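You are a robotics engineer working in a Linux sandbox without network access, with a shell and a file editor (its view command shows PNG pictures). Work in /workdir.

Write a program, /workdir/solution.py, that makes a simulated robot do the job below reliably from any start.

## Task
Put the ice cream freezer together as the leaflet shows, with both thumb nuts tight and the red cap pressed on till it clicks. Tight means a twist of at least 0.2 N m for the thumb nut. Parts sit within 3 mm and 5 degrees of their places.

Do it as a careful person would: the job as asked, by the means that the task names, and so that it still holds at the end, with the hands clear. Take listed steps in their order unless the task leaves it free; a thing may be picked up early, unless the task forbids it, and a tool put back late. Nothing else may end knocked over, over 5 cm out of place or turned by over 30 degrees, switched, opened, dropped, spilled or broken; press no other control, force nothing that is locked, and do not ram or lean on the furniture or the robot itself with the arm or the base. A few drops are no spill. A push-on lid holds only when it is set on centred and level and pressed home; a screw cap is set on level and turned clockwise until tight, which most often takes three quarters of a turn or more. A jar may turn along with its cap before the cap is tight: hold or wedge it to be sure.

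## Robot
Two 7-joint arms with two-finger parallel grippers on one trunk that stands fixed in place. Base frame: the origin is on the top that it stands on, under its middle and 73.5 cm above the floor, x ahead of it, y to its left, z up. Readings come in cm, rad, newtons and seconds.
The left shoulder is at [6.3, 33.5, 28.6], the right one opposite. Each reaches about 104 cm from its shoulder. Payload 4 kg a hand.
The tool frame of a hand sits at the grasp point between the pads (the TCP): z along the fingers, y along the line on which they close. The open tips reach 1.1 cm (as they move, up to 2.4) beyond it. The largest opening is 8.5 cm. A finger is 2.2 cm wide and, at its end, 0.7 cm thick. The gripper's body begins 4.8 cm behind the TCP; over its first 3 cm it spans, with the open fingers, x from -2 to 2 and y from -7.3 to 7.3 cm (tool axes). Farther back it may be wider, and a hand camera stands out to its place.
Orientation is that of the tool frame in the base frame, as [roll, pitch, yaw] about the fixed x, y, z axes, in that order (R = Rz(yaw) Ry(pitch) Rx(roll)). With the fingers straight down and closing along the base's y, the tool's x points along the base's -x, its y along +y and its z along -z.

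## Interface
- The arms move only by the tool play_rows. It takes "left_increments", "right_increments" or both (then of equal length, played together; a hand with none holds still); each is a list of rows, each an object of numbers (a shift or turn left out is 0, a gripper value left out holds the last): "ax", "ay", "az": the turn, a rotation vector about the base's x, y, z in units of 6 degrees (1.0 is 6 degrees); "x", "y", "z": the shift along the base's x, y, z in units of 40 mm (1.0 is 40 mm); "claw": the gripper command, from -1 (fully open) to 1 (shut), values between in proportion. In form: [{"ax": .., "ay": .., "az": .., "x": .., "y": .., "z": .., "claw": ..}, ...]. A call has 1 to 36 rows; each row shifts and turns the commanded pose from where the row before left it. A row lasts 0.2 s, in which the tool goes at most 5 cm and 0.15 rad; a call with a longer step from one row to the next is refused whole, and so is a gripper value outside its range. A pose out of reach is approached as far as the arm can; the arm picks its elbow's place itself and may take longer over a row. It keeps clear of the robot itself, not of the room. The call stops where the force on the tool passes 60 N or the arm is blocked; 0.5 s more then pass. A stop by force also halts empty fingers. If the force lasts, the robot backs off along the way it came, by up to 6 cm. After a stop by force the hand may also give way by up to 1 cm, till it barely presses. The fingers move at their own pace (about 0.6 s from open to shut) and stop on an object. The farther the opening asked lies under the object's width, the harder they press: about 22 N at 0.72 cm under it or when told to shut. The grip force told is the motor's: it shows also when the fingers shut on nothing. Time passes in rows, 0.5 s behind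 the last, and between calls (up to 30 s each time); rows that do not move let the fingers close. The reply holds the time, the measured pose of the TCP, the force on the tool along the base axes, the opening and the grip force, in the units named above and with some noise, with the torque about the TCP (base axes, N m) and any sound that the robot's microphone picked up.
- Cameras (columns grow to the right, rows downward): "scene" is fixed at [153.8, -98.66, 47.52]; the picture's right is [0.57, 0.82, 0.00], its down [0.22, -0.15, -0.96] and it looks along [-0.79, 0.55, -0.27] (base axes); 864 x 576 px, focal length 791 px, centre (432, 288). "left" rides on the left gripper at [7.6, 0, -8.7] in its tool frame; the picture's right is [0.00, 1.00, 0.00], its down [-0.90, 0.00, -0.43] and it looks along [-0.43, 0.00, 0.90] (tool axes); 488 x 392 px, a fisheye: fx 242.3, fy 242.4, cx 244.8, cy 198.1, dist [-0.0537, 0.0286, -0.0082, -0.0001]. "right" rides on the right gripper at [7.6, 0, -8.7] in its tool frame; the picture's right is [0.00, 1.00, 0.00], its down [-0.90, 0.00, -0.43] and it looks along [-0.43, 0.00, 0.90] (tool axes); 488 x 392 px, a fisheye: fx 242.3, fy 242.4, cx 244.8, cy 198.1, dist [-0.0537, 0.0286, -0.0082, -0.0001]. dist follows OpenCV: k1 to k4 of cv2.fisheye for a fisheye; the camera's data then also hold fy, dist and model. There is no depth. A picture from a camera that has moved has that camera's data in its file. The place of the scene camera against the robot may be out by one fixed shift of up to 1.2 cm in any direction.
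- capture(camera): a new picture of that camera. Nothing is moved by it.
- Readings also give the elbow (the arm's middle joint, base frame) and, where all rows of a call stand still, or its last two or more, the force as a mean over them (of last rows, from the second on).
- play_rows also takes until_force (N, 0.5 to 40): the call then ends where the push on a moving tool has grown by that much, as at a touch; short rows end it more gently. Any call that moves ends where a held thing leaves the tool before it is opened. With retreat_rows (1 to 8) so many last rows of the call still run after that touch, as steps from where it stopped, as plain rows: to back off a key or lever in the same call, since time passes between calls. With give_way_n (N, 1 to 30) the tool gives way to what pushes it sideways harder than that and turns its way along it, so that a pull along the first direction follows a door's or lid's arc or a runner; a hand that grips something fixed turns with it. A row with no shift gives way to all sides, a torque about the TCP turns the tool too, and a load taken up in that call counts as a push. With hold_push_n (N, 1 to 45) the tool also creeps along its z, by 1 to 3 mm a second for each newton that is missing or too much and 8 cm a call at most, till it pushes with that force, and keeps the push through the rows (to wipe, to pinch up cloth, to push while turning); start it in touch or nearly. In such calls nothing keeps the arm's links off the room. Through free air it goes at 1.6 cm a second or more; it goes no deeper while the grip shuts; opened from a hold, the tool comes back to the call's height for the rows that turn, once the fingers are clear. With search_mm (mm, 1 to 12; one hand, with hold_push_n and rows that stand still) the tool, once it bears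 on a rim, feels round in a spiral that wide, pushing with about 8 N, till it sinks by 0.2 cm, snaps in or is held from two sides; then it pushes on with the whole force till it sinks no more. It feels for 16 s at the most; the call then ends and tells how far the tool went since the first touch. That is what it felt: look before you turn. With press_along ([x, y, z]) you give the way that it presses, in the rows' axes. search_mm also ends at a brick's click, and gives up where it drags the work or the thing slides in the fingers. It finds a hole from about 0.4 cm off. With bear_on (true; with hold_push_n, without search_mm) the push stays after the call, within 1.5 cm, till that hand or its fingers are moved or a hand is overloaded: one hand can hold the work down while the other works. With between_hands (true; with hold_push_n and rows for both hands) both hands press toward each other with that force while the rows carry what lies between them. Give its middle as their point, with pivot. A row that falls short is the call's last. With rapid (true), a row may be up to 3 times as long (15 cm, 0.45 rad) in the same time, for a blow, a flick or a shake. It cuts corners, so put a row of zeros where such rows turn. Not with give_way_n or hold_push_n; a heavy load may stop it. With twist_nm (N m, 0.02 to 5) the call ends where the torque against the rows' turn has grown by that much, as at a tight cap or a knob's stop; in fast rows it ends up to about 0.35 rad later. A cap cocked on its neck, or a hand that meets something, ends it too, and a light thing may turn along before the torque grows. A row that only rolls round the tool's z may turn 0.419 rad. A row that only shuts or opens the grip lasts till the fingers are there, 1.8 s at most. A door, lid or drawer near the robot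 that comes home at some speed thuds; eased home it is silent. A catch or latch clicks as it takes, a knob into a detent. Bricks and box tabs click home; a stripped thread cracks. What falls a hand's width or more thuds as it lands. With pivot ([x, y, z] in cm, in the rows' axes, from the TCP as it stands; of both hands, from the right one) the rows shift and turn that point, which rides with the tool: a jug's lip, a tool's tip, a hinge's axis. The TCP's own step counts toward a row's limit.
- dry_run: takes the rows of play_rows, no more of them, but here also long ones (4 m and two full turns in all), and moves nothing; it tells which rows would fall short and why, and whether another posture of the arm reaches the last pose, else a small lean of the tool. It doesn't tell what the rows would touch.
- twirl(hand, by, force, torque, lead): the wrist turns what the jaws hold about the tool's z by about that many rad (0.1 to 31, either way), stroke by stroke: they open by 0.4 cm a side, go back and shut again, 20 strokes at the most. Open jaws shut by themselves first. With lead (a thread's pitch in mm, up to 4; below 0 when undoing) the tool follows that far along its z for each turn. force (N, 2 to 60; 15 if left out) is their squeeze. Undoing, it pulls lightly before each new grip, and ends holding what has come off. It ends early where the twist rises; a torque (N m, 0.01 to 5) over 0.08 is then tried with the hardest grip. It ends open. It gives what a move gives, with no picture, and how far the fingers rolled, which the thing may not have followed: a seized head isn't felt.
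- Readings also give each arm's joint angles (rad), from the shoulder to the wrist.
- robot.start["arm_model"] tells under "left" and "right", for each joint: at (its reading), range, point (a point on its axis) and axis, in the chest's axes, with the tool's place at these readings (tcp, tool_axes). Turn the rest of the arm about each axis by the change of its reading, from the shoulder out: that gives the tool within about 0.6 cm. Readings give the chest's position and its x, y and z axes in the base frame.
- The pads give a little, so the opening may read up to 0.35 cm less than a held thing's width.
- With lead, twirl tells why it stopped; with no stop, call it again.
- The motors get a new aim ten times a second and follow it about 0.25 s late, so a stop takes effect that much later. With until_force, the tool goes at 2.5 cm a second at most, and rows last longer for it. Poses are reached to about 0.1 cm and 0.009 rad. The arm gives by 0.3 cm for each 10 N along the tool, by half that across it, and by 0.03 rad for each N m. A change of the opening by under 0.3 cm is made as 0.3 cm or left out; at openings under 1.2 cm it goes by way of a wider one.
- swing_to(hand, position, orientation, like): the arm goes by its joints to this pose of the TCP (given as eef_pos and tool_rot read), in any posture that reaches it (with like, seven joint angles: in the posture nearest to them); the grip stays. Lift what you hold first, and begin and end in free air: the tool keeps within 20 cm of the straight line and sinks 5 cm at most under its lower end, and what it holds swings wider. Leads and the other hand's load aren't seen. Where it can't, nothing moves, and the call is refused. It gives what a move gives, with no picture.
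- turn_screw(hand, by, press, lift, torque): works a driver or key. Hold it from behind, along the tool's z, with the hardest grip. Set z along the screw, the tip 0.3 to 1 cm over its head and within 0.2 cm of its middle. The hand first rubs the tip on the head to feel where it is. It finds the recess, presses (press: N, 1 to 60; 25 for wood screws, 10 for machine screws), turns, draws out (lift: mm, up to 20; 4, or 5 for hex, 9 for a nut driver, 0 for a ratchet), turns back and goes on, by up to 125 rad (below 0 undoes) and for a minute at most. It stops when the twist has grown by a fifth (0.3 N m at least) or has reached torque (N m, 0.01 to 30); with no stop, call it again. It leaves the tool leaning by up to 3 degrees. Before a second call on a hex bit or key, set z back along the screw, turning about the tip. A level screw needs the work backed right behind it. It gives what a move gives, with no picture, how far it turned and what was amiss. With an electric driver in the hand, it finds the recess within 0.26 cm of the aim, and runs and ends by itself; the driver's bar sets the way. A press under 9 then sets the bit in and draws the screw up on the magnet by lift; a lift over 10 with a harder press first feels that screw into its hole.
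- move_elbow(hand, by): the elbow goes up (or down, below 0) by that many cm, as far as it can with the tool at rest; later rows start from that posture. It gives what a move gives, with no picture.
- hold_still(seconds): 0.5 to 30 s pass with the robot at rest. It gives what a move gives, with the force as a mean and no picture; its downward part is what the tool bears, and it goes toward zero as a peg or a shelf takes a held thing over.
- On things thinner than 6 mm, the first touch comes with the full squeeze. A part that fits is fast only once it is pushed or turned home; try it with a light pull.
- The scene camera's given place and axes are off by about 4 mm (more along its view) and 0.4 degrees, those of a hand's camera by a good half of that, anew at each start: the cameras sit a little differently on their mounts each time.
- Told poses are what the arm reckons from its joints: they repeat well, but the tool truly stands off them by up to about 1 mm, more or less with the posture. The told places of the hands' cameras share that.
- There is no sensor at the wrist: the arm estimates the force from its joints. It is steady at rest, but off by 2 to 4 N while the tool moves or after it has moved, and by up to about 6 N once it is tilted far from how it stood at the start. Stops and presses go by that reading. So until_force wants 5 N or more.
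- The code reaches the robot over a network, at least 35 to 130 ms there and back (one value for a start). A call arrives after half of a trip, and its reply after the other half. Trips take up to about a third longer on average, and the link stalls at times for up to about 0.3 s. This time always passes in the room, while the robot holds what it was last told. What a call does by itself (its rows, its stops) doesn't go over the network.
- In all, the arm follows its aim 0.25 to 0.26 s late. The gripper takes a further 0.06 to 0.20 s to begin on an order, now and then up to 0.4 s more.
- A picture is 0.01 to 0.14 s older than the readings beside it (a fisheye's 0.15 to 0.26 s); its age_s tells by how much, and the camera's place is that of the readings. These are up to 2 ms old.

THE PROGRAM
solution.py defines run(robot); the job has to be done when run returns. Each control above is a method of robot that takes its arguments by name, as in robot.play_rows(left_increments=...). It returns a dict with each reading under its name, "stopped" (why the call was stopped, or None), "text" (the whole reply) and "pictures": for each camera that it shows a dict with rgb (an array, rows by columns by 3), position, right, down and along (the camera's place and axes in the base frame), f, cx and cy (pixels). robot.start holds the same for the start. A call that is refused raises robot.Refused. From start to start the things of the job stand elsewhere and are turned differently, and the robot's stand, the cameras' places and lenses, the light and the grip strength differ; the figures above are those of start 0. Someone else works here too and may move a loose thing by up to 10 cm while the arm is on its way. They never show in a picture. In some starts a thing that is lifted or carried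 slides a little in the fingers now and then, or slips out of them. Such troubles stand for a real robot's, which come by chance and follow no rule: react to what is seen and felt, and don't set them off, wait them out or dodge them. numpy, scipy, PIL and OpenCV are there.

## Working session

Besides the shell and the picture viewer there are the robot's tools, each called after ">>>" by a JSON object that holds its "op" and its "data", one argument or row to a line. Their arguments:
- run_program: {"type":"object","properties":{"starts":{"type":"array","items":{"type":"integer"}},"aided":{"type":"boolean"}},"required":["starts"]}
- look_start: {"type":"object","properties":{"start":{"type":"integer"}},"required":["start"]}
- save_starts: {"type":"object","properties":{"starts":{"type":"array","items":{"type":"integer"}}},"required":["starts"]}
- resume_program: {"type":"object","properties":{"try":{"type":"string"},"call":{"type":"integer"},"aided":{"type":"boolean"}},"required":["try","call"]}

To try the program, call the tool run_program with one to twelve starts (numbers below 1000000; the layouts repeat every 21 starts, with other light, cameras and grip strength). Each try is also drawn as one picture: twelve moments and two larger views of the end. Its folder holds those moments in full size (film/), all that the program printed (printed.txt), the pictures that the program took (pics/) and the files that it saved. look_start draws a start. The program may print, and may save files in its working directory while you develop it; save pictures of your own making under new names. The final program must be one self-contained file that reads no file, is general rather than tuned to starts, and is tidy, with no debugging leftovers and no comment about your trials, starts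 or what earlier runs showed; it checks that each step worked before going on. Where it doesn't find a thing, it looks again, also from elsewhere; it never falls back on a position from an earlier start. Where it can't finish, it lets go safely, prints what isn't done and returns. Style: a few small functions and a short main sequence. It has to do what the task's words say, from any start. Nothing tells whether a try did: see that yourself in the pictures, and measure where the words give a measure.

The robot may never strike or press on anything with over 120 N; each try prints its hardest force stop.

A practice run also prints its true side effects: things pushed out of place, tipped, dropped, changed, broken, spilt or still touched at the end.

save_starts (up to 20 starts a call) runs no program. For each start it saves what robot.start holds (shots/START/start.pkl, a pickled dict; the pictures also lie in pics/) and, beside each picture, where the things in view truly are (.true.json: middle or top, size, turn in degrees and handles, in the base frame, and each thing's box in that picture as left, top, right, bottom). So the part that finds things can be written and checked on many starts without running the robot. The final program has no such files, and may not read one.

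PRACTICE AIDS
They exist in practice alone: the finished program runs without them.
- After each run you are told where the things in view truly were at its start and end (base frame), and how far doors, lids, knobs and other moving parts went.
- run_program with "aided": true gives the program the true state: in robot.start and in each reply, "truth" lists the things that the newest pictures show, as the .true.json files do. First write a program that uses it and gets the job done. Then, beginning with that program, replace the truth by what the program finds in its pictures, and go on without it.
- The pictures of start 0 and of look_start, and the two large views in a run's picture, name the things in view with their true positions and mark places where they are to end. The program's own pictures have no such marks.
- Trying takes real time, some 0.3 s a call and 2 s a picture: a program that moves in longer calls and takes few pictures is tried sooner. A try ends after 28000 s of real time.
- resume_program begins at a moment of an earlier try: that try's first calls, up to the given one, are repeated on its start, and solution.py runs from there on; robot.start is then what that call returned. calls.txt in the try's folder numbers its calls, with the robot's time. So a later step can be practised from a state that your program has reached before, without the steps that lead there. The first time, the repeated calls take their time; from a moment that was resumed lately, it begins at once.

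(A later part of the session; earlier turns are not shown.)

View /workdir/tmp/sheet0.png

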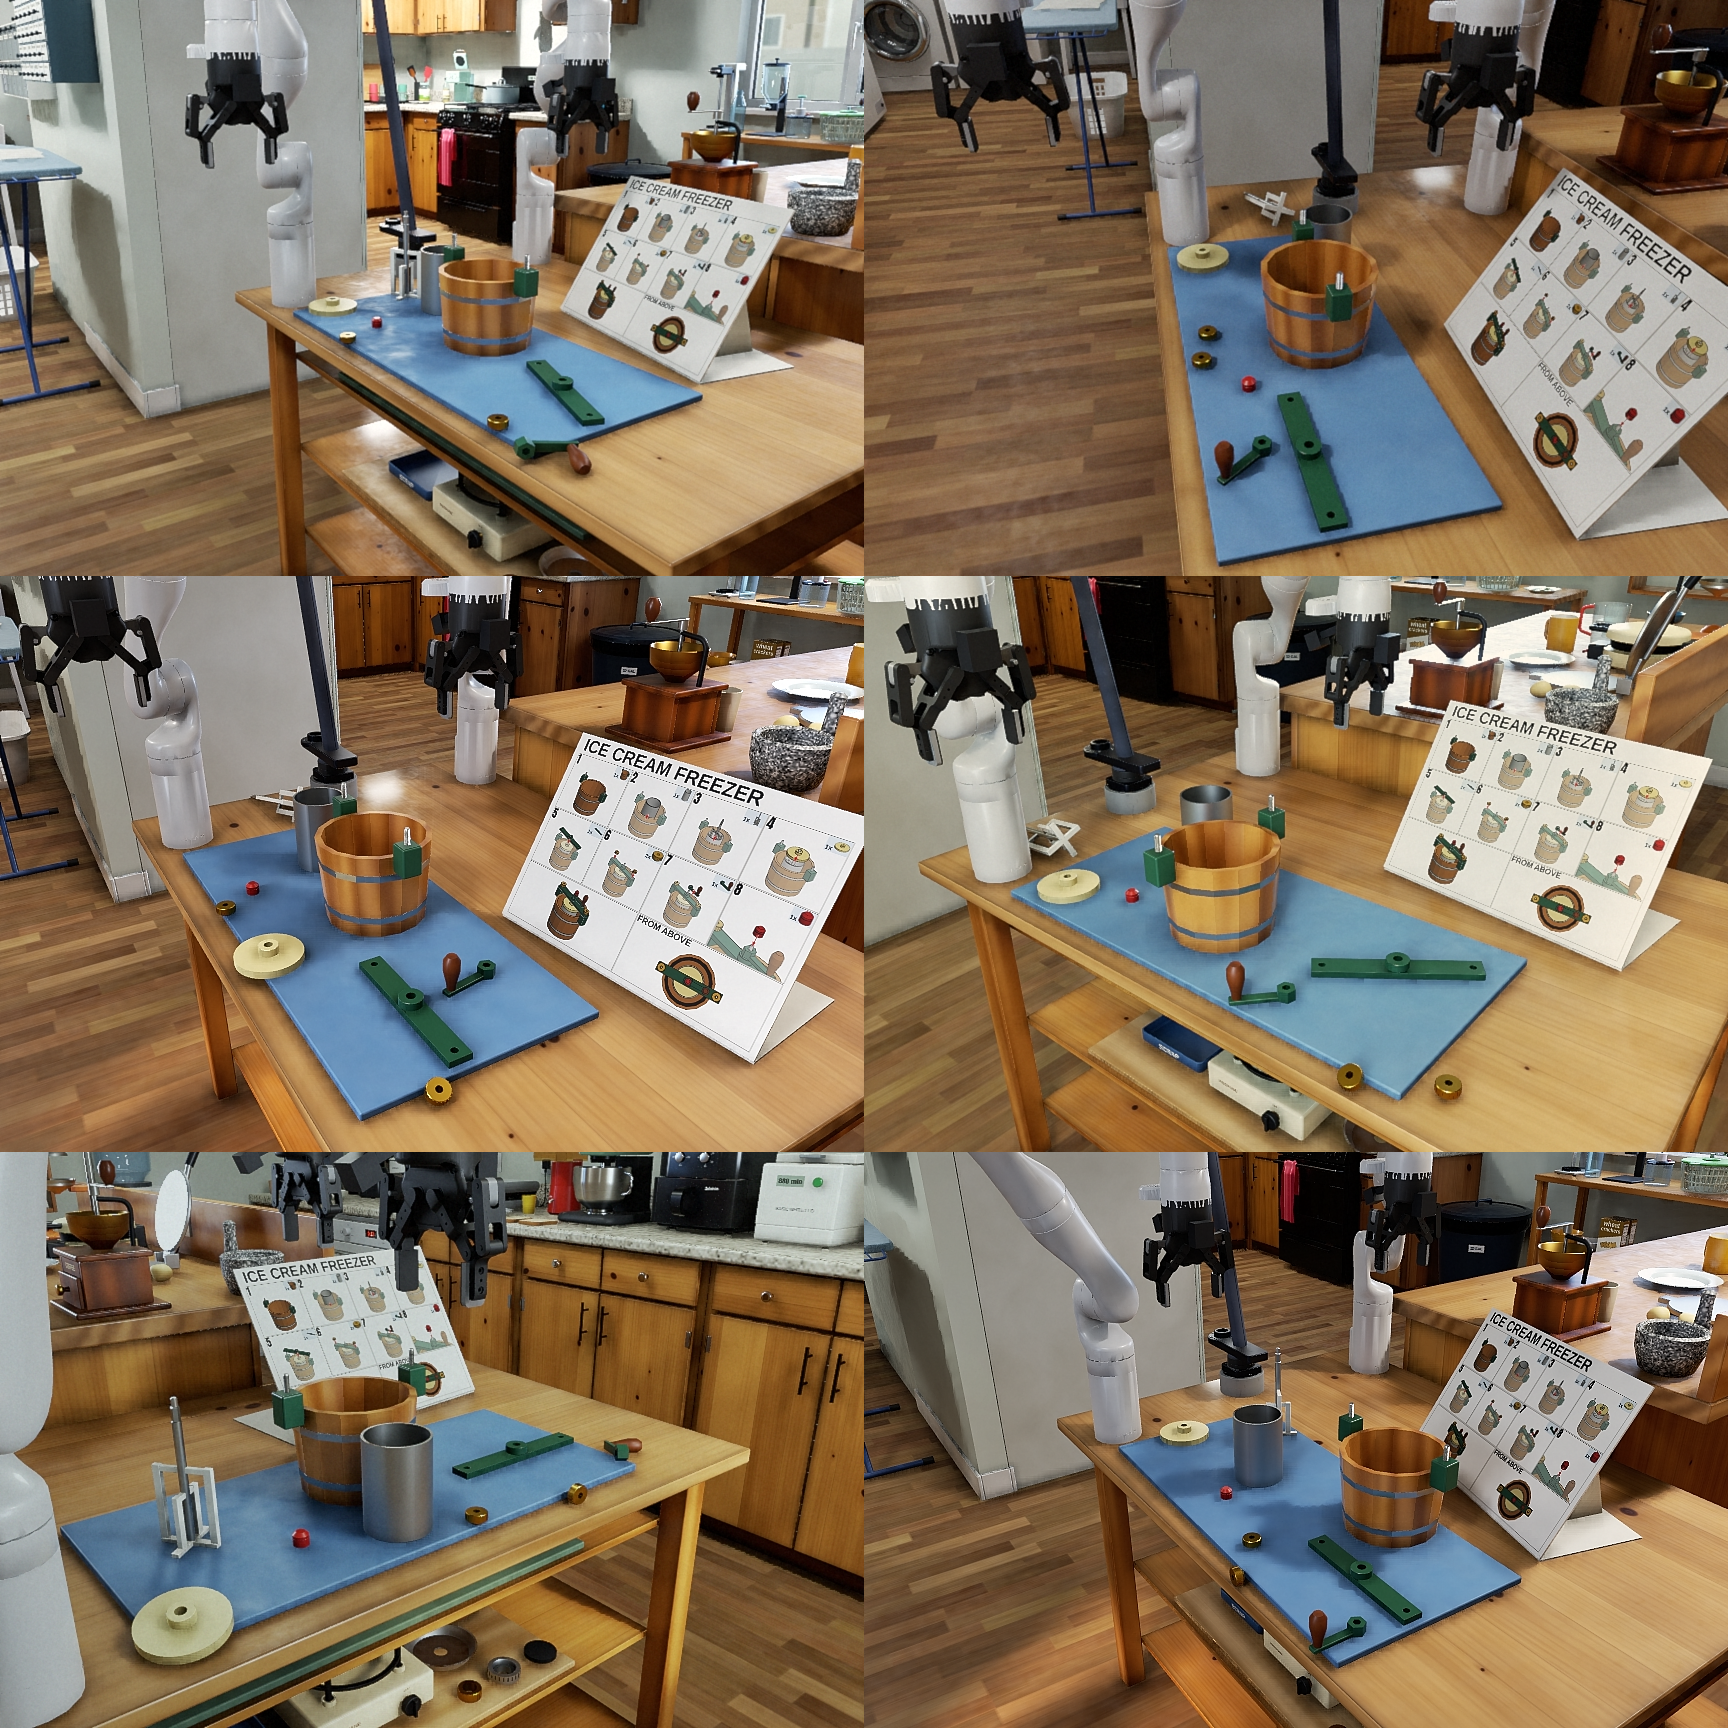

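View /workdir/tmp/sheet1.png

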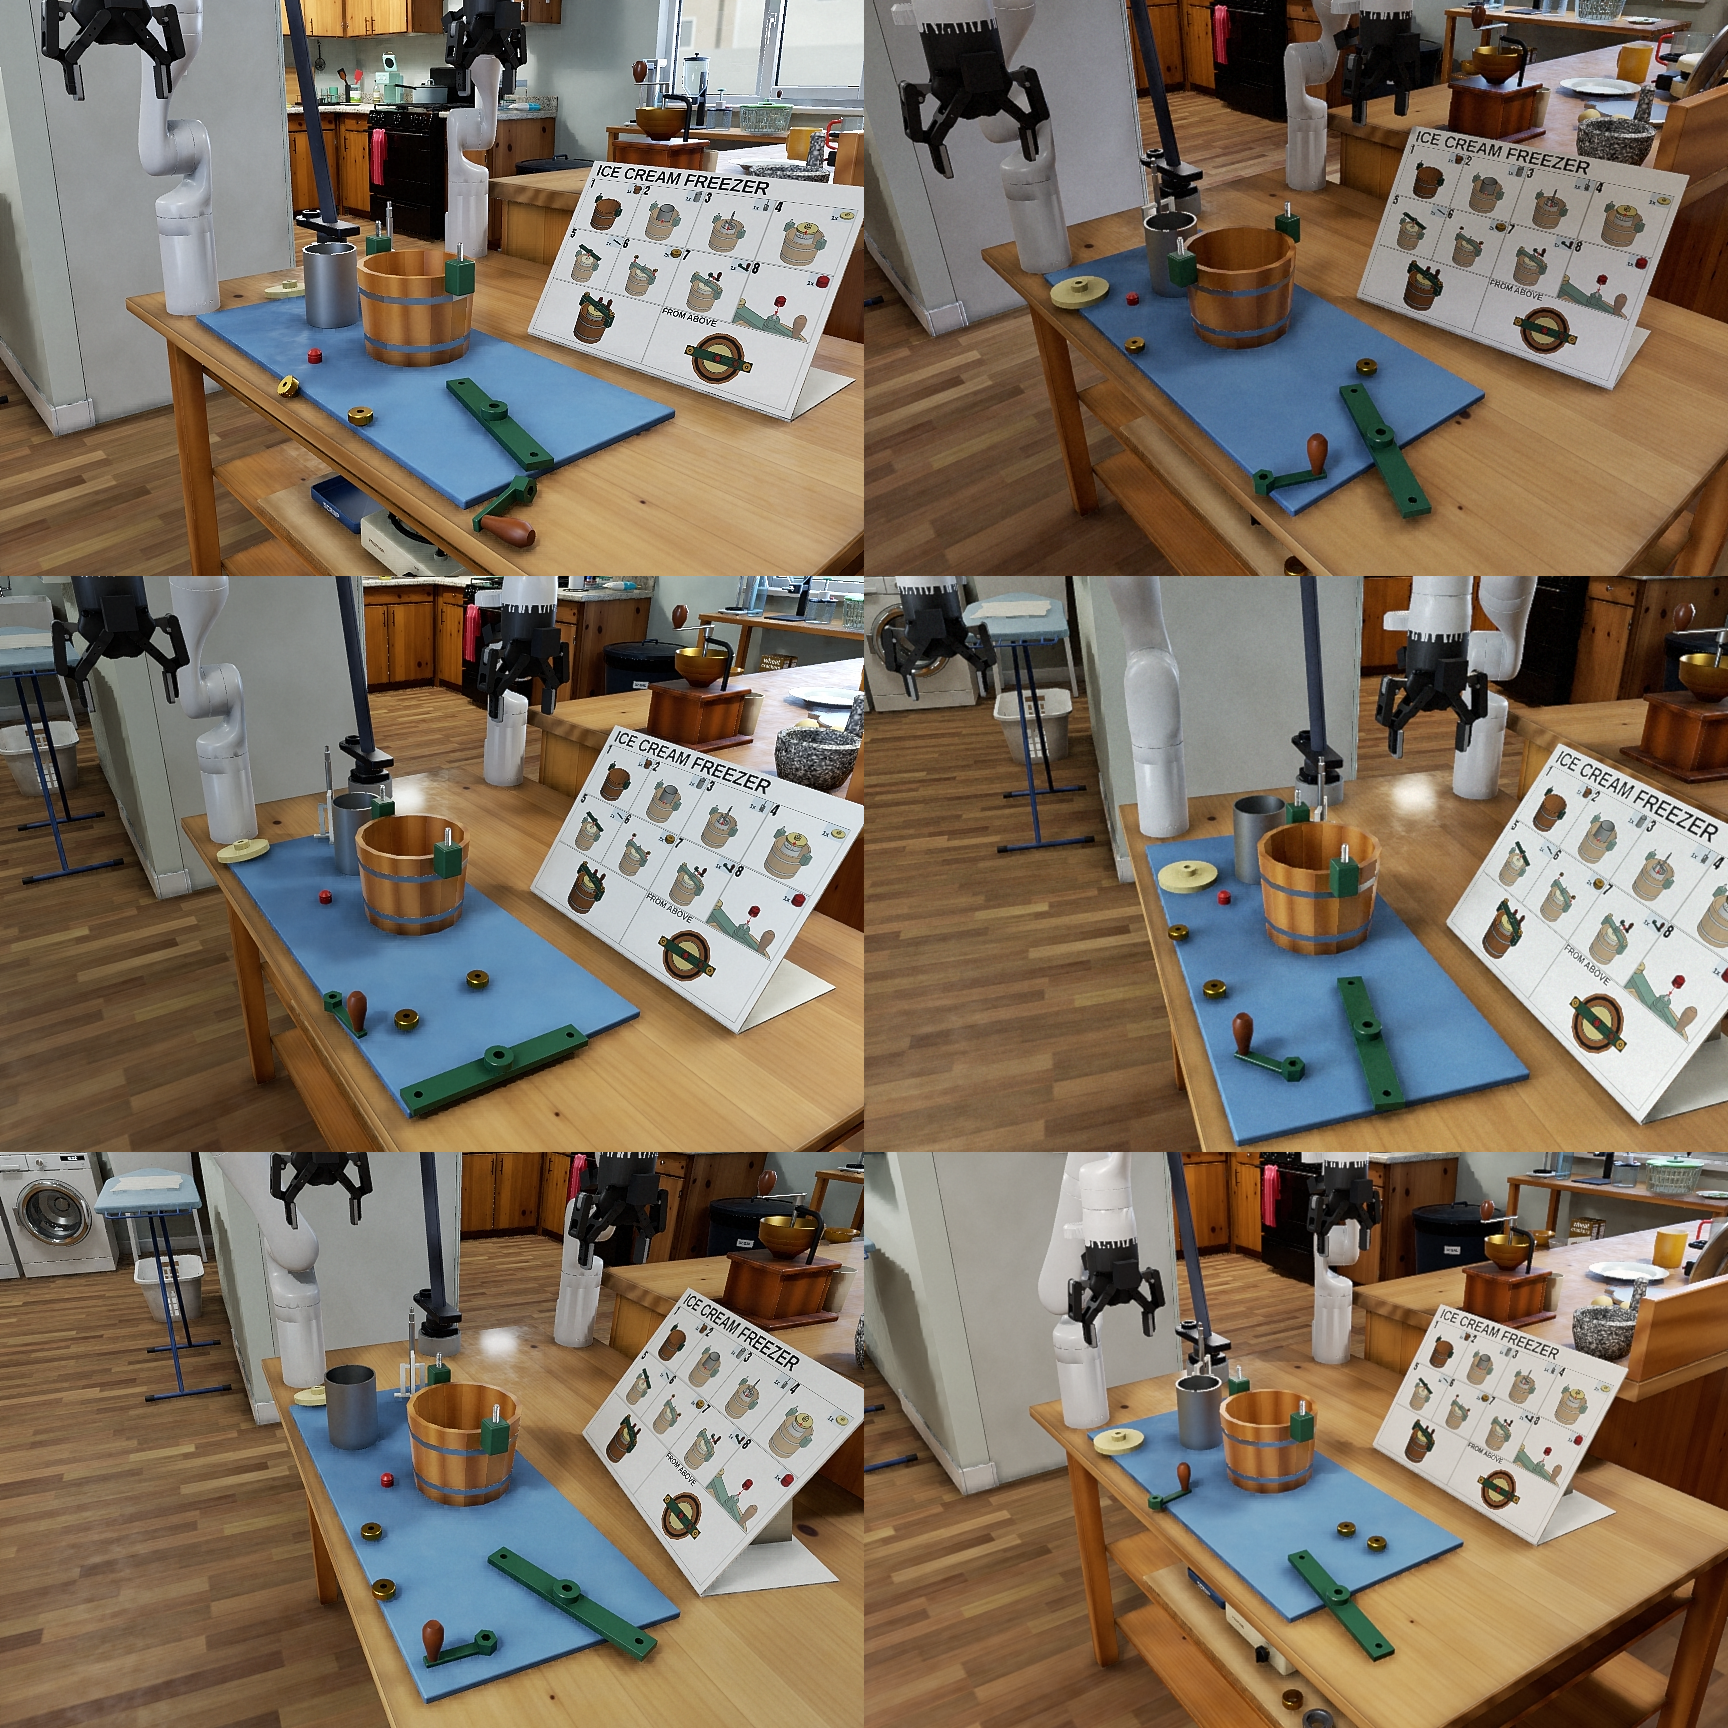

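>>> {"op": "look_start", "data": {
  "start": 3
}}

```text
time_s: 0.0
left_eef_pos: [54.28, 0.86, 28.14]
left_tool_rot: [-3.142, 0.0, -3.142]
left_contact_force: [0.0, 0.0, 0.0]
left_wrist_torque: [0.0, 0.0, 0.0]
left_grip_width: 8.52
left_gripper_force: 0.0
left_joint angles: [0.469, 0.705, -0.269, 0.941, 0.173, 1.515, 2.456]
left_elbow: [30.4, 21.22, 60.82]
right_eef_pos: [41.8, -52.72, 34.3]
right_tool_rot: [-3.142, 0.0, -3.14]
right_contact_force: [0.0, 0.0, 0.0]
right_wrist_torque: [0.0, 0.0, 0.0]
right_grip_width: 8.52
right_gripper_force: 0.0
right_joint angles: [-0.009, 0.257, 0.665, 1.491, -0.159, 1.449, -2.464]
right_elbow: [17.1, -33.8, 69.2]
chest position: [0.0, 0.02, 28.59]
chest axes: [[1.0, 0.0004, 0.0], [-0.0004, 1.0, 0.0], [0.0, 0.0, 1.0]]
pictures: runs/003_start3/pics/000_scene.png, runs/003_start3/pics/000_right.png, runs/003_start3/pics/000_left.png
```

View /workdir/runs/003_start3/pics/000_scene.png

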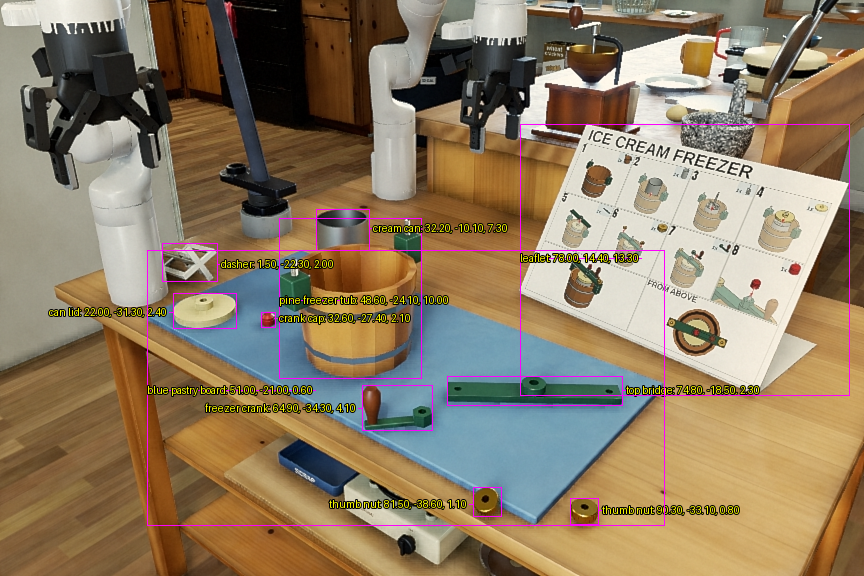

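```bash
cd /workdir; ls -la runs runs/003_start3 runs/003_start3/pics; cat > solution.py <<'E'
import numpy as np, pickle, inspect
def run(robot):
    print([a for a in dir(robot)])
    for a in dir(robot):
        if not a.startswith('_'):
            f=getattr(robot,a)
            if callable(f):
                try: print(a, inspect.signature(f), f.__doc__)
                except Exception as e: print(a,e)
    import os,sys
    print(os.getcwd(), sys.version)
    r=robot.capture(camera='left')
    print({k:(v if k!='pictures' else list(v)) for k,v in r.items()})
    r=robot.play_rows(left_increments=[{'z':0.5}]*3)
    print({k:(v if k!='pictures' else list(v)) for k,v in r.items()})
    r=robot.dry_run(left_increments=[{'x':20}])
    print({k:(v if k!='pictures' else list(v)) for k,v in r.items()})
    r=robot.hold_still(seconds=0.5)
    print({k:(v if k!='pictures' else list(v)) for k,v in r.items()})
E
```

```text
runs:
total 12
drwxr-xr-x 3 agent agent 4096 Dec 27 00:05 .
drwxr-xr-x 8 agent agent 4096 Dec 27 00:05 ..
drwxr-xr-x 3 agent agent 4096 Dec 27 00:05 003_start3

runs/003_start3:
total 12
drwxr-xr-x 3 agent agent 4096 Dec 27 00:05 .
drwxr-xr-x 3 agent agent 4096 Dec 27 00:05 ..
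drwxr-xr-x 2 agent agent 4096 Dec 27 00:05 pics

runs/003_start3/pics:
total 1376
drwxr-xr-x 2 agent agent   4096 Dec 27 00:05 .
drwxr-xr-x 3 agent agent   4096 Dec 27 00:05 ..
-rw-r--r-- 1 agent agent    262 Jan  1  1970 000_left.json
-rw-r--r-- 1 agent agent 303014 Jan  1  1970 000_left.png
-rw-r--r-- 1 agent agent    271 Jan  1  1970 000_right.json
-rw-r--r-- 1 agent agent 309519 Jan  1  1970 000_right.png
-rw-r--r-- 1 agent agent    193 Jan  1  1970 000_scene.json
-rw-r--r-- 1 agent agent 772764 Jan  1  1970 000_scene.png
```

>>> {"op": "run_program", "data": {
  "starts": [0],
  "aided": true
}}

```text
start 0: the program ran to its end; ended at 2 s after 4 calls; force stops 0; side effects: none; picture: runs/004_start0/film.png
truly, at the start (base frame, cm): pine freezer tub middle [51.0, -17.0, 10.0], turned 0.0 degrees; cream can middle [31.0, -12.5, 7.3], turned 179.0 degrees; dasher middle [19.3, -13.5, 10.3], turned 28.0 degrees; can lid middle [19.0, -30.6, 2.4], turned -67.0 degrees; top bridge middle [75.2, -21.8, 2.3], turned -21.0 degrees; freezer crank middle [89.8, -37.0, 1.6], turned 66.0 degrees; thumb nut middle [37.9, -37.4, 2.0], turned -167.0 degrees; thumb nut middle [79.1, -37.0, 2.0], turned -47.0 degrees; crank cap middle [33.2, -28.8, 2.1], turned -40.0 degrees; leaflet middle [64.3, 14.0, 13.3], turned -12.0 degrees; blue pastry board middle [51.0, -21.0, 0.6], turned 0.0 degrees
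truly, at the end (base frame, cm): pine freezer tub middle [51.0, -17.0, 10.0], turned 0.0 degrees; cream can middle [31.0, -12.5, 7.3], turned 179.0 degrees; dasher middle [19.3, -13.5, 10.3], turned 28.0 degrees; can lid middle [19.0, -30.6, 2.4], turned -67.0 degrees; top bridge middle [75.2, -21.8, 2.3], turned -21.0 degrees; freezer crank middle [89.8, -37.0, 1.6], turned 66.0 degrees; thumb nut middle [37.9, -37.4, 2.0], turned -167.0 degrees; thumb nut middle [79.1, -37.0, 2.0], turned -47.0 degrees; crank cap middle [33.2, -28.8, 2.1], turned -40.0 degrees; leaflet middle [64.3, 14.0, 13.3], turned -12.0 degrees; blue pastry board middle [51.0, -21.0, 0.6], turned 0.0 degrees
, 1.417, -0.136, 1.471, -2.426]\nright_elbow: [17.81, -36.31, 68.82]\nchest position: [-0.01, -0.0, 28.58]\nchest axes: [[1.0, 0.0, 0.0], [0.0, 1.0, 0.0], [0.0, 0.0, 1.0]]', 'time_s': 2.4, 'left_eef_pos': [54.32, 0.53, 39.92], 'left_tool_rot': [-3.141, -0.002, -3.14], 'left_contact_force': [1.8, 0.2, 1.0], 'left_mean force': [1.81, 0.18, 1.04], 'left_wrist_torque': [0.17, 0.36, 0.1], 'left_grip_width': 8.53, 'left_gripper_force': 0.1, 'left_joint angles': [0.559, 0.771, -0.143, 0.412, 0.106, 1.963, 2.52], 'left_elbow': [31.1, 17.9, 58.79], 'right_eef_pos': [41.86, -56.27, 34.68], 'right_tool_rot': [3.141, 0.0, -3.142], 'right_contact_force': [-0.2, 0.1, -0.1], 'right_mean force': [-0.18, 0.07, -0.01], 'right_wrist_torque': [-0.03, 0.0, 0.0], 'right_grip_width': 8.53, 'right_gripper_force': 0.1, 'right_joint angles': [-0.22, 0.288, 0.499, 1.417, -0.136, 1.471, -2.426], 'right_elbow': [17.81, -36.31, 68.82], 'chest position': [-0.01, -0.0, 28.58], 'chest axes': [[1.0, 0.0, 0.0], [0.0, 1.0, 0.0], [0.0, 0.0, 1.0]], 'truth': [{'name': 'pine freezer tub', 'centre': [51.0, -17.0, 10.0], 'size': [22.8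, 16.9, 17.6], 'yaw': 0.0, 'tilt': 0, 'foot_top_z': [1.2, 18.8]}, {'name': 'cream can', 'centre': [31.0, -12.5, 7.3], 'size': [8.4, 8.4, 12.2], 'yaw': 179.0, 'tilt': 0, 'foot_top_z': [1.2, 13.4]}, {'name': 'dasher', 'centre': [19.3, -13.5, 10.3], 'size': [7.4, 7.3, 18.2], 'yaw': 28.0, 'tilt': 0, 'foot_top_z': [1.2, 19.4]}, {'name': 'can lid', 'centre': [19.0, -30.6, 2.4], 'size': [9.3, 9.3, 2.3], 'yaw': -67.0, 'tilt': 0, 'foot_top_z': [1.2, 3.5]}, {'name': 'top bridge', 'centre': [75.2, -21.8, 2.3], 'size': [22.6, 3.2, 2.2], 'yaw': -21.0, 'tilt': 0, 'foot_top_z': [1.2, 3.4]}, {'name': 'freezer crank', 'centre': [89.8, -37.0, 1.6], 'size': [8.4, 2.5, 5.7], 'yaw': 66.0, 'tilt': 95, 'foot_top_z': [-0.3, 3.5]}, {'name': 'thumb nut', 'centre': [37.9, -37.4, 2.0], 'size': [2.6, 2.6, 1.5], 'yaw': -167.0, 'tilt': 0, 'foot_top_z': [1.2, 2.7]}, {'name': 'thumb nut', 'centre': [79.1, -37.0, 2.0], 'size': [2.6, 2.6, 1.5], 'yaw': -47.0, 'tilt': 0, 'foot_top_z': [1.2, 2.7]}, {'name': 'crank cap', 'centre': [33.2, -28.8, 2.1], 'size': [2.0, 2.0, 1.8], 'yaw': -40.0, 'tilt': 0, 'foot_top_z': [1.2, 3.0]}, {'name': 'leaflet', 'centre': [64.3, 14.0, 13.3], 'size': [42.0, 19.3, 26.5], 'yaw': -12.0, 'tilt': 0, 'foot_top_z': [0.0, 26.5]}, {'name': 'blue pastry board', 'centre': [51.0, -21.0, 0.6], 'size': [72.0, 33.0, 1.2], 'yaw': 0.0, 'tilt': 0, 'foot_top_z': [0.0, 1.2]}], 'pictures': []}
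```

```bash
cd /workdir; ls -R runs/004_start0; cat runs/004_start0/calls.txt; cut -c1-900 runs/004_start0/printed.txt
```

```text
runs/004_start0:
calls.txt
film
film.png
pics
printed.txt
solution.py

runs/004_start0/film:
00_0s.png
01_0s.png
02_0s.png
03_0s.png
04_0s.png
05_0s.png
06_2s.png
07_2s.png
08_2s.png
09_2s.png
10_2s.png
11_2s.png

runs/004_start0/pics:
000_left.json
000_left.png
000_right.json
000_right.png
000_scene.json
000_scene.png
001_left.json
001_left.png
1 0.1 s capture
2 1.3 s play_rows
3 1.3 s dry_run
4 2.4 s hold_still
['Refused', '__class__', '__delattr__', '__dict__', '__dir__', '__doc__', '__eq__', '__firstlineno__', '__format__', '__ge__', '__getattr__', '__getattribute__', '__getstate__', '__gt__', '__hash__', '__init__', '__init_subclass__', '__le__', '__lt__', '__module__', '__ne__', '__new__', '__reduce__', '__reduce_ex__', '__repr__', '__setattr__', '__sizeof__', '__static_attributes__', '__str__', '__subclasshook__', '__weakref__', '_answer', '_n', 'start']
Refused no signature found for builtin type <class '__main__.Refused'>
/workdir/runs/004_start0 3.13.15 (main, Aug  5 2026, 12:25:43) [GCC 15.3.0]
{'stopped': None, 'text': 'taken', 'taken': '', 'truth': [{'name': 'pine freezer tub', 'centre': [51.0, -17.0, 10.0], 'size': [22.8, 16.9, 17.6], 'yaw': 0.0, 'tilt': 0, 'foot_top_z': [1.2, 18.8]}, {'name': 'cream can', 'centre': [31.0, -12.5, 7.3], 'size': [8.4, 8.4, 12.2], 'yaw': 179.0, 'tilt': 0, 'foot_top_z': [1.2, 13.4]}, {'name': 'dasher', 'centre': [19.3, -13.5, 10.3], 'size': [7.4, 7.3, 18.2], 'yaw': 28.0, 'tilt': 0, 'foot_top_z': [1.2, 19.4]}, {'name': 'can lid', 'centre': [19.0, -30.6, 2.4], 'size': [9.3, 9.3, 2.3], 'yaw': -67.0, 'tilt': 0, 'foot_top_z': [1.2, 3.5]}, {'name': 'top bridge', 'centre': [75.2, -21.8, 2.3], 'size': [22.6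, 3.2, 2.2], 'yaw': -21.0, 'tilt': 0, 'foot_top_z': [1.2, 3.4]}, {'name': 'freezer crank', 'centre': [89.8, -37.0, 1.6], 'size': [8.4, 2.5, 5.7], 'yaw': 66.0, 'tilt': 95, 'foot_top_z': [-0.3, 3.5]}, {'name': 'thumb nut', 'centre': [37.9, -37.4, 2.0], 
{'stopped': None, 'text': "time_s: 1.3\nleft_eef_pos: [54.33, 0.55, 39.94]\nleft_tool_rot: [-3.14, -0.002, -3.14]\nleft_contact_force: [2.0, 0.1, 0.7]\nleft_wrist_torque: [0.19, 0.38, 0.1]\nleft_grip_width: 8.53\nleft_gripper_force: 0.0\nleft_joint angles: [0.559, 0.771, -0.143, 0.412, 0.106, 1.962, 2.52]\nleft_elbow: [31.11, 17.98, 58.8]\nright_eef_pos: [41.86, -56.27, 34.68]\nright_tool_rot: [3.141, 0.0, -3.142]\nright_contact_force: [-0.2, 0.1, -0.1]\nright_wrist_torque: [-0.03, -0.01, 0.01]\nright_grip_width: 8.53\nright_gripper_force: 0.1\nright_joint angles: [-0.22, 0.288, 0.499, 1.417, -0.136, 1.47, -2.426]\nright_elbow: [17.81, -36.31, 68.82]\nleft joints allow a turn about the tool's z of: [0.524, -5.76]\nchest position: [-0.01, -0.0, 28.58]\nchest axes: [[1.0, 0.0, 0.0], [0.0, 1.0, 0.0], [0.0, 0.0, 1.0]]", 'time_s': 1.3, 'left_eef_pos': [54.33, 0.55, 39.94], 'left_tool_rot': [-
{'stopped': None, 'text': 'left hand would fall short: row 1 (row 1: joint 6 at its end (1 is at the shoulder); short by 78.2 cm and 0.0 rad; no clear posture reaches the last pose from here)', 'left hand would fall short': 'row 1 (row 1: joint 6 at its end (1 is at the shoulder); short by 78.2 cm and 0.0 rad; no clear posture reaches the last pose from here)', 'truth': [{'name': 'pine freezer tub', 'centre': [51.0, -17.0, 10.0], 'size': [22.8, 16.9, 17.6], 'yaw': 0.0, 'tilt': 0, 'foot_top_z': [1.2, 18.8]}, {'name': 'cream can', 'centre': [31.0, -12.5, 7.3], 'size': [8.4, 8.4, 12.2], 'yaw': 179.0, 'tilt': 0, 'foot_top_z': [1.2, 13.4]}, {'name':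 'dasher', 'centre': [19.3, -13.5, 10.3], 'size': [7.4, 7.3, 18.2], 'yaw': 28.0, 'tilt': 0, 'foot_top_z': [1.2, 19.4]}, {'name': 'can lid', 'centre': [19.0, -30.6, 2.4], 'size': [9.3, 9.3, 2.3], 'yaw': -67.0, 'tilt': 0, 'foot_top_z': [1.2, 3.5]}, {
{'stopped': None, 'text': 'time_s: 2.4\nleft_eef_pos: [54.32, 0.53, 39.92]\nleft_tool_rot: [-3.141, -0.002, -3.14]\nleft_contact_force: [1.8, 0.2, 1.0]\nleft_mean force: [1.81, 0.18, 1.04]\nleft_wrist_torque: [0.17, 0.36, 0.1]\nleft_grip_width: 8.53\nleft_gripper_force: 0.1\nleft_joint angles: [0.559, 0.771, -0.143, 0.412, 0.106, 1.963, 2.52]\nleft_elbow: [31.1, 17.9, 58.79]\nright_eef_pos: [41.86, -56.27, 34.68]\nright_tool_rot: [3.141, 0.0, -3.142]\nright_contact_force: [-0.2, 0.1, -0.1]\nright_mean force: [-0.18, 0.07, -0.01]\nright_wrist_torque: [-0.03, 0.0, 0.0]\nright_grip_width: 8.53\nright_gripper_force: 0.1\nright_joint angles: [-0.22, 0.288, 0.499, 1.417, -0.136, 1.471, -2.426]\nright_elbow: [17.81, -36.31, 68.82]\nchest position: [-0.01, -0.0, 28.58]\nchest axes: [[1.0, 0.0, 0.0], [0.0, 1.0, 0.0], [0.0, 0.0, 1.0]]', 'time_s': 2.4, 'left_eef_pos': [54.32, 0.53, 39.92], 'left_to
```

View /workdir/runs/004_start0/film.png

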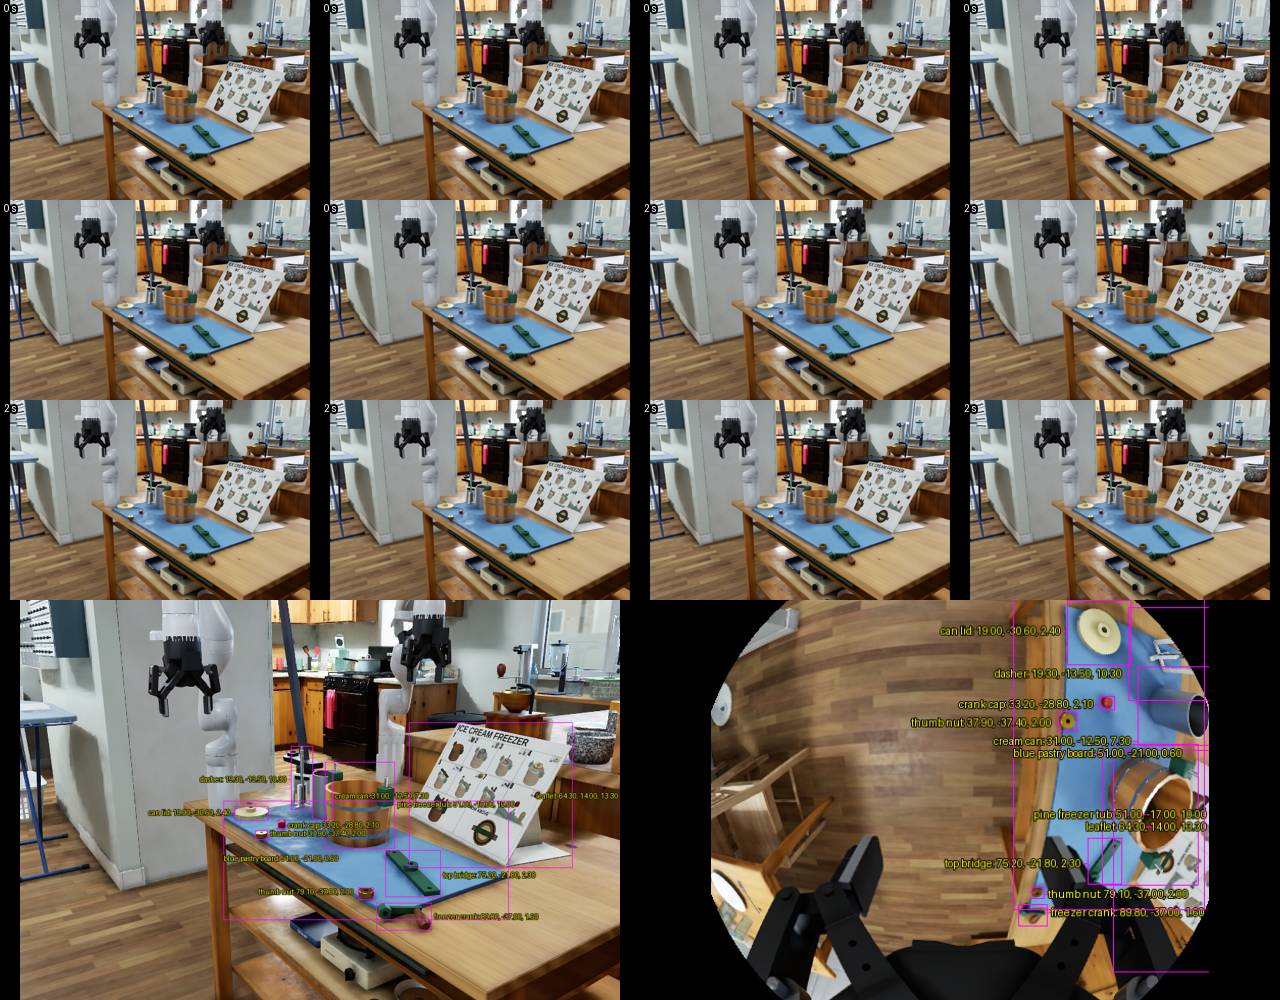

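```bash
cd /workdir; mkdir -p dev; cat > dev/lib0.py <<'E'
import numpy as np, pickle, cv2
from scipy.spatial.transform import Rotation as Rot
np.set_printoptions(precision=2, suppress=True, linewidth=160)
def rv(v): return Rot.from_rotvec(v).as_matrix()
def vr(R): return Rot.from_matrix(R).as_rotvec()
def unit(v): v=np.asarray(v,float); return v/np.linalg.norm(v)
DOWN=np.diag([-1.,1,-1])
def down(yaw=0): return rv([0,0,yaw])@DOWN
def frame(z,x):
    z=unit(z); x=unit(np.asarray(x,float)-z*np.dot(x,z)); return np.column_stack([x,np.cross(z,x),z])
CAMP=np.array([7.6,0,-8.7]); CAMZ=unit([-0.4286,0,0.9035])
def view(target,dist,R):
    """tool position so that the camera looks at target"""
    return np.asarray(target,float)-R@(CAMP+dist*CAMZ)
class Bot:
    def __init__(s,robot):
        s.r=robot; s.st=dict(robot.start); s.shots=[]
    def up(s,r):
        s.st.update(r); return r
    def pose(s,h):
        return np.array(s.st[h+'_eef_pos'],float), Rot.from_euler('xyz',s.st[h+'_tool_rot']).as_matrix()
    def q(s,h): return np.array(s.st[h+'_joint angles'])
    def rows(s,dp,dr,step=4.0,turn=0.13,claw=None):
        n=max(1,int(np.ceil(max(np.linalg.norm(dp)/step,np.linalg.norm(dr)/turn))))
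        a=dp/n/4; b=np.degrees(dr)/n/6
        row=dict(x=a[0],y=a[1],z=a[2],ax=b[0],ay=b[1],az=b[2])
        row={k:float(v) for k,v in row.items()}
        if claw is not None: row['claw']=float(claw)
        return [dict(row) for _ in range(n)]
    def play(s,h,rows,**kw):
        for i in range(0,len(rows),36):
            r=s.up(s.r.play_rows(**{h+'_increments':rows[i:i+36]},**kw))
            if r['stopped']: print('   stopped:',r['stopped']); break
        return r
    def go(s,h,p,R=None,step=4.0,turn=0.13,claw=None,**kw):
        p0,R0=s.pose(h); R=R0 if R is None else R
        r=s.play(h,s.rows(np.asarray(p,float)-p0,vr(R@R0.T),step,turn,claw),**kw)
        p1,R1=s.pose(h)
        print(f'go {h} {np.asarray(p,float)} err {p1-p} {np.degrees(vr(R1@R.T))} F {s.st[h+"_contact_force"]} q {s.q(h)}')
        return r
    def grip(s,h,w):
        r=s.play(h,[{'claw':float(np.clip(1-2*w/8.5,-1,1))}])
        print('grip',w,'->',s.st[h+'_grip_width'],s.st[h+'_gripper_force']); return r
    def swing(s,h,p,R,like=None):
        kw={} if like is None else {'like':[float(v) for v in like]}
        r=s.up(s.r.swing_to(hand=h,position=[float(v) for v in p],orientation=[float(v) for v in Rot.from_matrix(R).as_euler('xyz')],**kw))
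        p1,R1=s.pose(h)
        print(f'swing {h} {np.asarray(p,float)} err {p1-p} {np.degrees(vr(R1@R.T))} q {s.q(h)}',r['stopped'])
        return r
    def snap(s,c,tag=''):
        r=s.r.capture(camera=c); pic=r['pictures'][c]
        pic=dict(pic); pic['tag']=tag; pic['cam']=c; pic['truth']=r.get('truth')
        if c!='scene': pic['tool']=s.pose(c); pic['q']=s.q(c); pic['width']=s.st[c+'_grip_width']
        s.shots.append(pic); s.st['truth']=r.get('truth'); return pic
    def save(s,name='shots.pkl'): pickle.dump(s.shots,open(name,'wb'))
    def truth(s,name): return [t for t in s.r.start['truth'] if name in t['name']]
E
cat > solution.py <<'E'
import sys; sys.path.insert(0,'/workdir/dev')
from lib0 import *
def run(robot):
    b=Bot(robot)
    T=lambda n,i=0: np.array(b.truth(n)[i]['centre'])
    lf=b.truth('leaflet')[0]; yaw=np.radians(lf['yaw']); c=np.array(lf['centre'])
    ex=rv([0,0,yaw])@np.array([1.,0,0]); ey=rv([0,0,yaw])@np.array([0,1.,0])
    n=unit(-ey*26.5+np.array([0,0,19.3]))
    up=np.cross(n,ex)
    # camera axis along -n ; picture up = tool x
    R=frame(-n,up)@rv([0,np.radians(25.4),0])
    print(R, R@CAMZ, -n)
    b.go('left',[45,5,42])
    b.go('right',[42,-45,42])
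    try:
      for u,v,d in [(0,0,26),(-12,4,15),(-2,4,15),(4,4,15),(-10,-4,15),(3,-5,15)]:
        t=c+ex*u+up*v
        p=view(t,d+4,R)
        print('want',p)
        b.go('left',p,R); b.snap('left','leaf')
    except Exception as e: print(e)
    b.save()
E
```

```text
(no output)
```

```bash
cd /workdir; cat > solution.py <<'E'
import sys; sys.path.insert(0,'/workdir/dev')
from lib0 import *
def run(robot):
    b=Bot(robot)
    T=lambda n,i=0: np.array(b.truth(n)[i]['centre'])
    lf=b.truth('leaflet')[0]; yaw=np.radians(lf['yaw']); c=np.array(lf['centre'])
    ex=rv([0,0,yaw])@np.array([1.,0,0]); ey=rv([0,0,yaw])@np.array([0,1.,0])
    n=unit(-ey*26.5+np.array([0,0,19.3]))
    up=np.cross(n,ex)
    R=frame(-n,-up)@rv([0,np.radians(25.4),0])
    print(R, R@CAMZ, -n)
    b.go('left',[50,0,36])
    b.go('right',[42,-50,40])
    try:
      b.swing('left',view(c,32,R),R)
      for u,v,d in [(0,0,24),(-13,4,13),(-3,4,13),(6,4,13),(13,2,14),(8,-6,14),(-8,-6,14)]:
        t=c+ex*u+up*v
        p=view(t,d+4,R)
        print('want',p)
        b.go('left',p,R); b.snap('left','leaf')
    except Exception as e: print(e)
    b.save()
E
```

```text
(no output)
```

>>> {"op": "run_program", "data": {
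  "starts": [0],
  "aided": true
}}

```text
start 0: the program ran to its end; ended at 2 s after 3 calls; force stops 0; side effects: none; picture: runs/005_start0/film.png
truly, at the start (base frame, cm): pine freezer tub middle [51.0, -17.0, 10.0], turned 0.0 degrees; cream can middle [31.0, -12.5, 7.3], turned 179.0 degrees; dasher middle [19.3, -13.5, 10.3], turned 28.0 degrees; can lid middle [19.0, -30.6, 2.4], turned -67.0 degrees; top bridge middle [75.2, -21.8, 2.3], turned -21.0 degrees; freezer crank middle [89.8, -37.0, 1.6], turned 66.0 degrees; thumb nut middle [37.9, -37.4, 2.0], turned -167.0 degrees; thumb nut middle [79.1, -37.0, 2.0], turned -47.0 degrees; crank cap middle [33.2, -28.8, 2.1], turned -40.0 degrees; leaflet middle [64.3, 14.0, 13.3], turned -12.0 degrees; blue pastry board middle [51.0, -21.0, 0.6], turned 0.0 degrees
truly, at the end (base frame, cm): pine freezer tub middle [51.0, -17.0, 10.0], turned 0.0 degrees; cream can middle [31.0, -12.5, 7.3], turned 179.0 degrees; dasher middle [19.3, -13.5, 10.3], turned 28.0 degrees; can lid middle [19.0, -30.6, 2.4], turned -67.0 degrees; top bridge middle [75.2, -21.8, 2.3], turned -21.0 degrees; freezer crank middle [89.8, -37.0, 1.6], turned 66.0 degrees; thumb nut middle [37.9, -37.4, 2.0], turned -167.0 degrees; thumb nut middle [79.1, -37.0, 2.0], turned -47.0 degrees; crank cap middle [33.2, -28.8, 2.1], turned -40.0 degrees; leaflet middle [64.3, 14.0, 13.3], turned -12.0 degrees; blue pastry board middle [51.0, -21.0, 0.6], turned 0.0 degrees
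[[-0.18 -0.98  0.1 ]
 [-0.86  0.21  0.47]
 [-0.48  0.   -0.88]] [ 0.17  0.79 -0.59] [ 0.17  0.79 -0.59]
go left [50.  0. 36.] err [ 0.01 -0.01  0.04] [ 0.06 -0.23 -0.  ] F [1.2, 0.4, 0.2] q [ 0.57  0.61 -0.16  0.85  0.09  1.69  2.44]
go right [ 42. -50.  40.] err [-0.02  0.02  0.03] [-0.13 -0.    0.11] F [0.5, -0.7, -1.5] q [-0.09  0.2   0.47  1.35 -0.09  1.61 -2.6 ]
it found no way there; nothing moved
```

```bash
cd /workdir; cat >> dev/lib0.py <<'E'

class Kin:
    def __init__(s,start,h):
        m=start['arm_model'][h]; C=np.array(start['chest axes']).T; o=np.array(start['chest position'])
        s.at=np.array(m['at']); s.lim=np.array(m['range'])
        s.pt=np.array(m['point'])@C.T+o; s.ax=np.array([unit(a) for a in m['axis']])@C.T
        s.tcp=C@np.array(m['tcp'])+o
        U,_,V=np.linalg.svd(C@np.array(m['tool_axes']).T); s.R0=U@V
    def fk(s,q):
        R=np.eye(3); t=np.zeros(3); P=[];A=[]
        Rs=Rot.from_rotvec(s.ax*(q-s.at)[:,None]).as_matrix()
        for i in range(7):
            P.append(R@s.pt[i]+t); A.append(R@s.ax[i])
            t=t+R@(s.pt[i]-Rs[i]@s.pt[i]); R=R@Rs[i]
        return R@s.tcp+t,R@s.R0,np.array(P),np.array(A)
    def ik(s,p,R,q,margin=0.05,iters=80):
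        q=np.array(q,float)
        for _ in range(iters):
            t,Rt,P,A=s.fk(q)
            e=np.r_[(p-t)/30,vr(R@Rt.T)]
            if np.linalg.norm(e)<1e-3: return q
            J=np.vstack([np.cross(A,t-P).T/30,A.T])
            lo,hi=s.lim[:,0]+margin,s.lim[:,1]-margin
            d=J.T@np.linalg.solve(J@J.T+1e-3*np.eye(6),e)
            stuck=((q<=lo+1e-6)&(d<0))|((q>=hi-1e-6)&(d>0))
            if stuck.any():
                J[:,stuck]=0; d=J.T@np.linalg.solve(J@J.T+1e-3*np.eye(6),e)
            q=np.clip(q+d*min(1,0.4/np.abs(d).max()),lo,hi)
        return None
E
sed -i "s/b.go('left',\[50,0,36\])/b.go('left',[40,25,42])/; s/b.swing('left'/b.swing('right'/; s/b.go('left',p,R); b.snap('left'/b.go('right',p,R); b.snap('right'/; s/b.go('right',\[42,-50,40\])/b.go('right',[50,-25,38])/" solution.py; cat solution.py
```

```text
import sys; sys.path.insert(0,'/workdir/dev')
from lib0 import *
def run(robot):
    b=Bot(robot)
    T=lambda n,i=0: np.array(b.truth(n)[i]['centre'])
    lf=b.truth('leaflet')[0]; yaw=np.radians(lf['yaw']); c=np.array(lf['centre'])
    ex=rv([0,0,yaw])@np.array([1.,0,0]); ey=rv([0,0,yaw])@np.array([0,1.,0])
    n=unit(-ey*26.5+np.array([0,0,19.3]))
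    up=np.cross(n,ex)
    R=frame(-n,-up)@rv([0,np.radians(25.4),0])
    print(R, R@CAMZ, -n)
    b.go('left',[40,25,42])
    b.go('right',[50,-25,38])
    try:
      b.swing('right',view(c,32,R),R)
      for u,v,d in [(0,0,24),(-13,4,13),(-3,4,13),(6,4,13),(13,2,14),(8,-6,14),(-8,-6,14)]:
        t=c+ex*u+up*v
        p=view(t,d+4,R)
        print('want',p)
        b.go('right',p,R); b.snap('right','leaf')
    except Exception as e: print(e)
    b.save()
```

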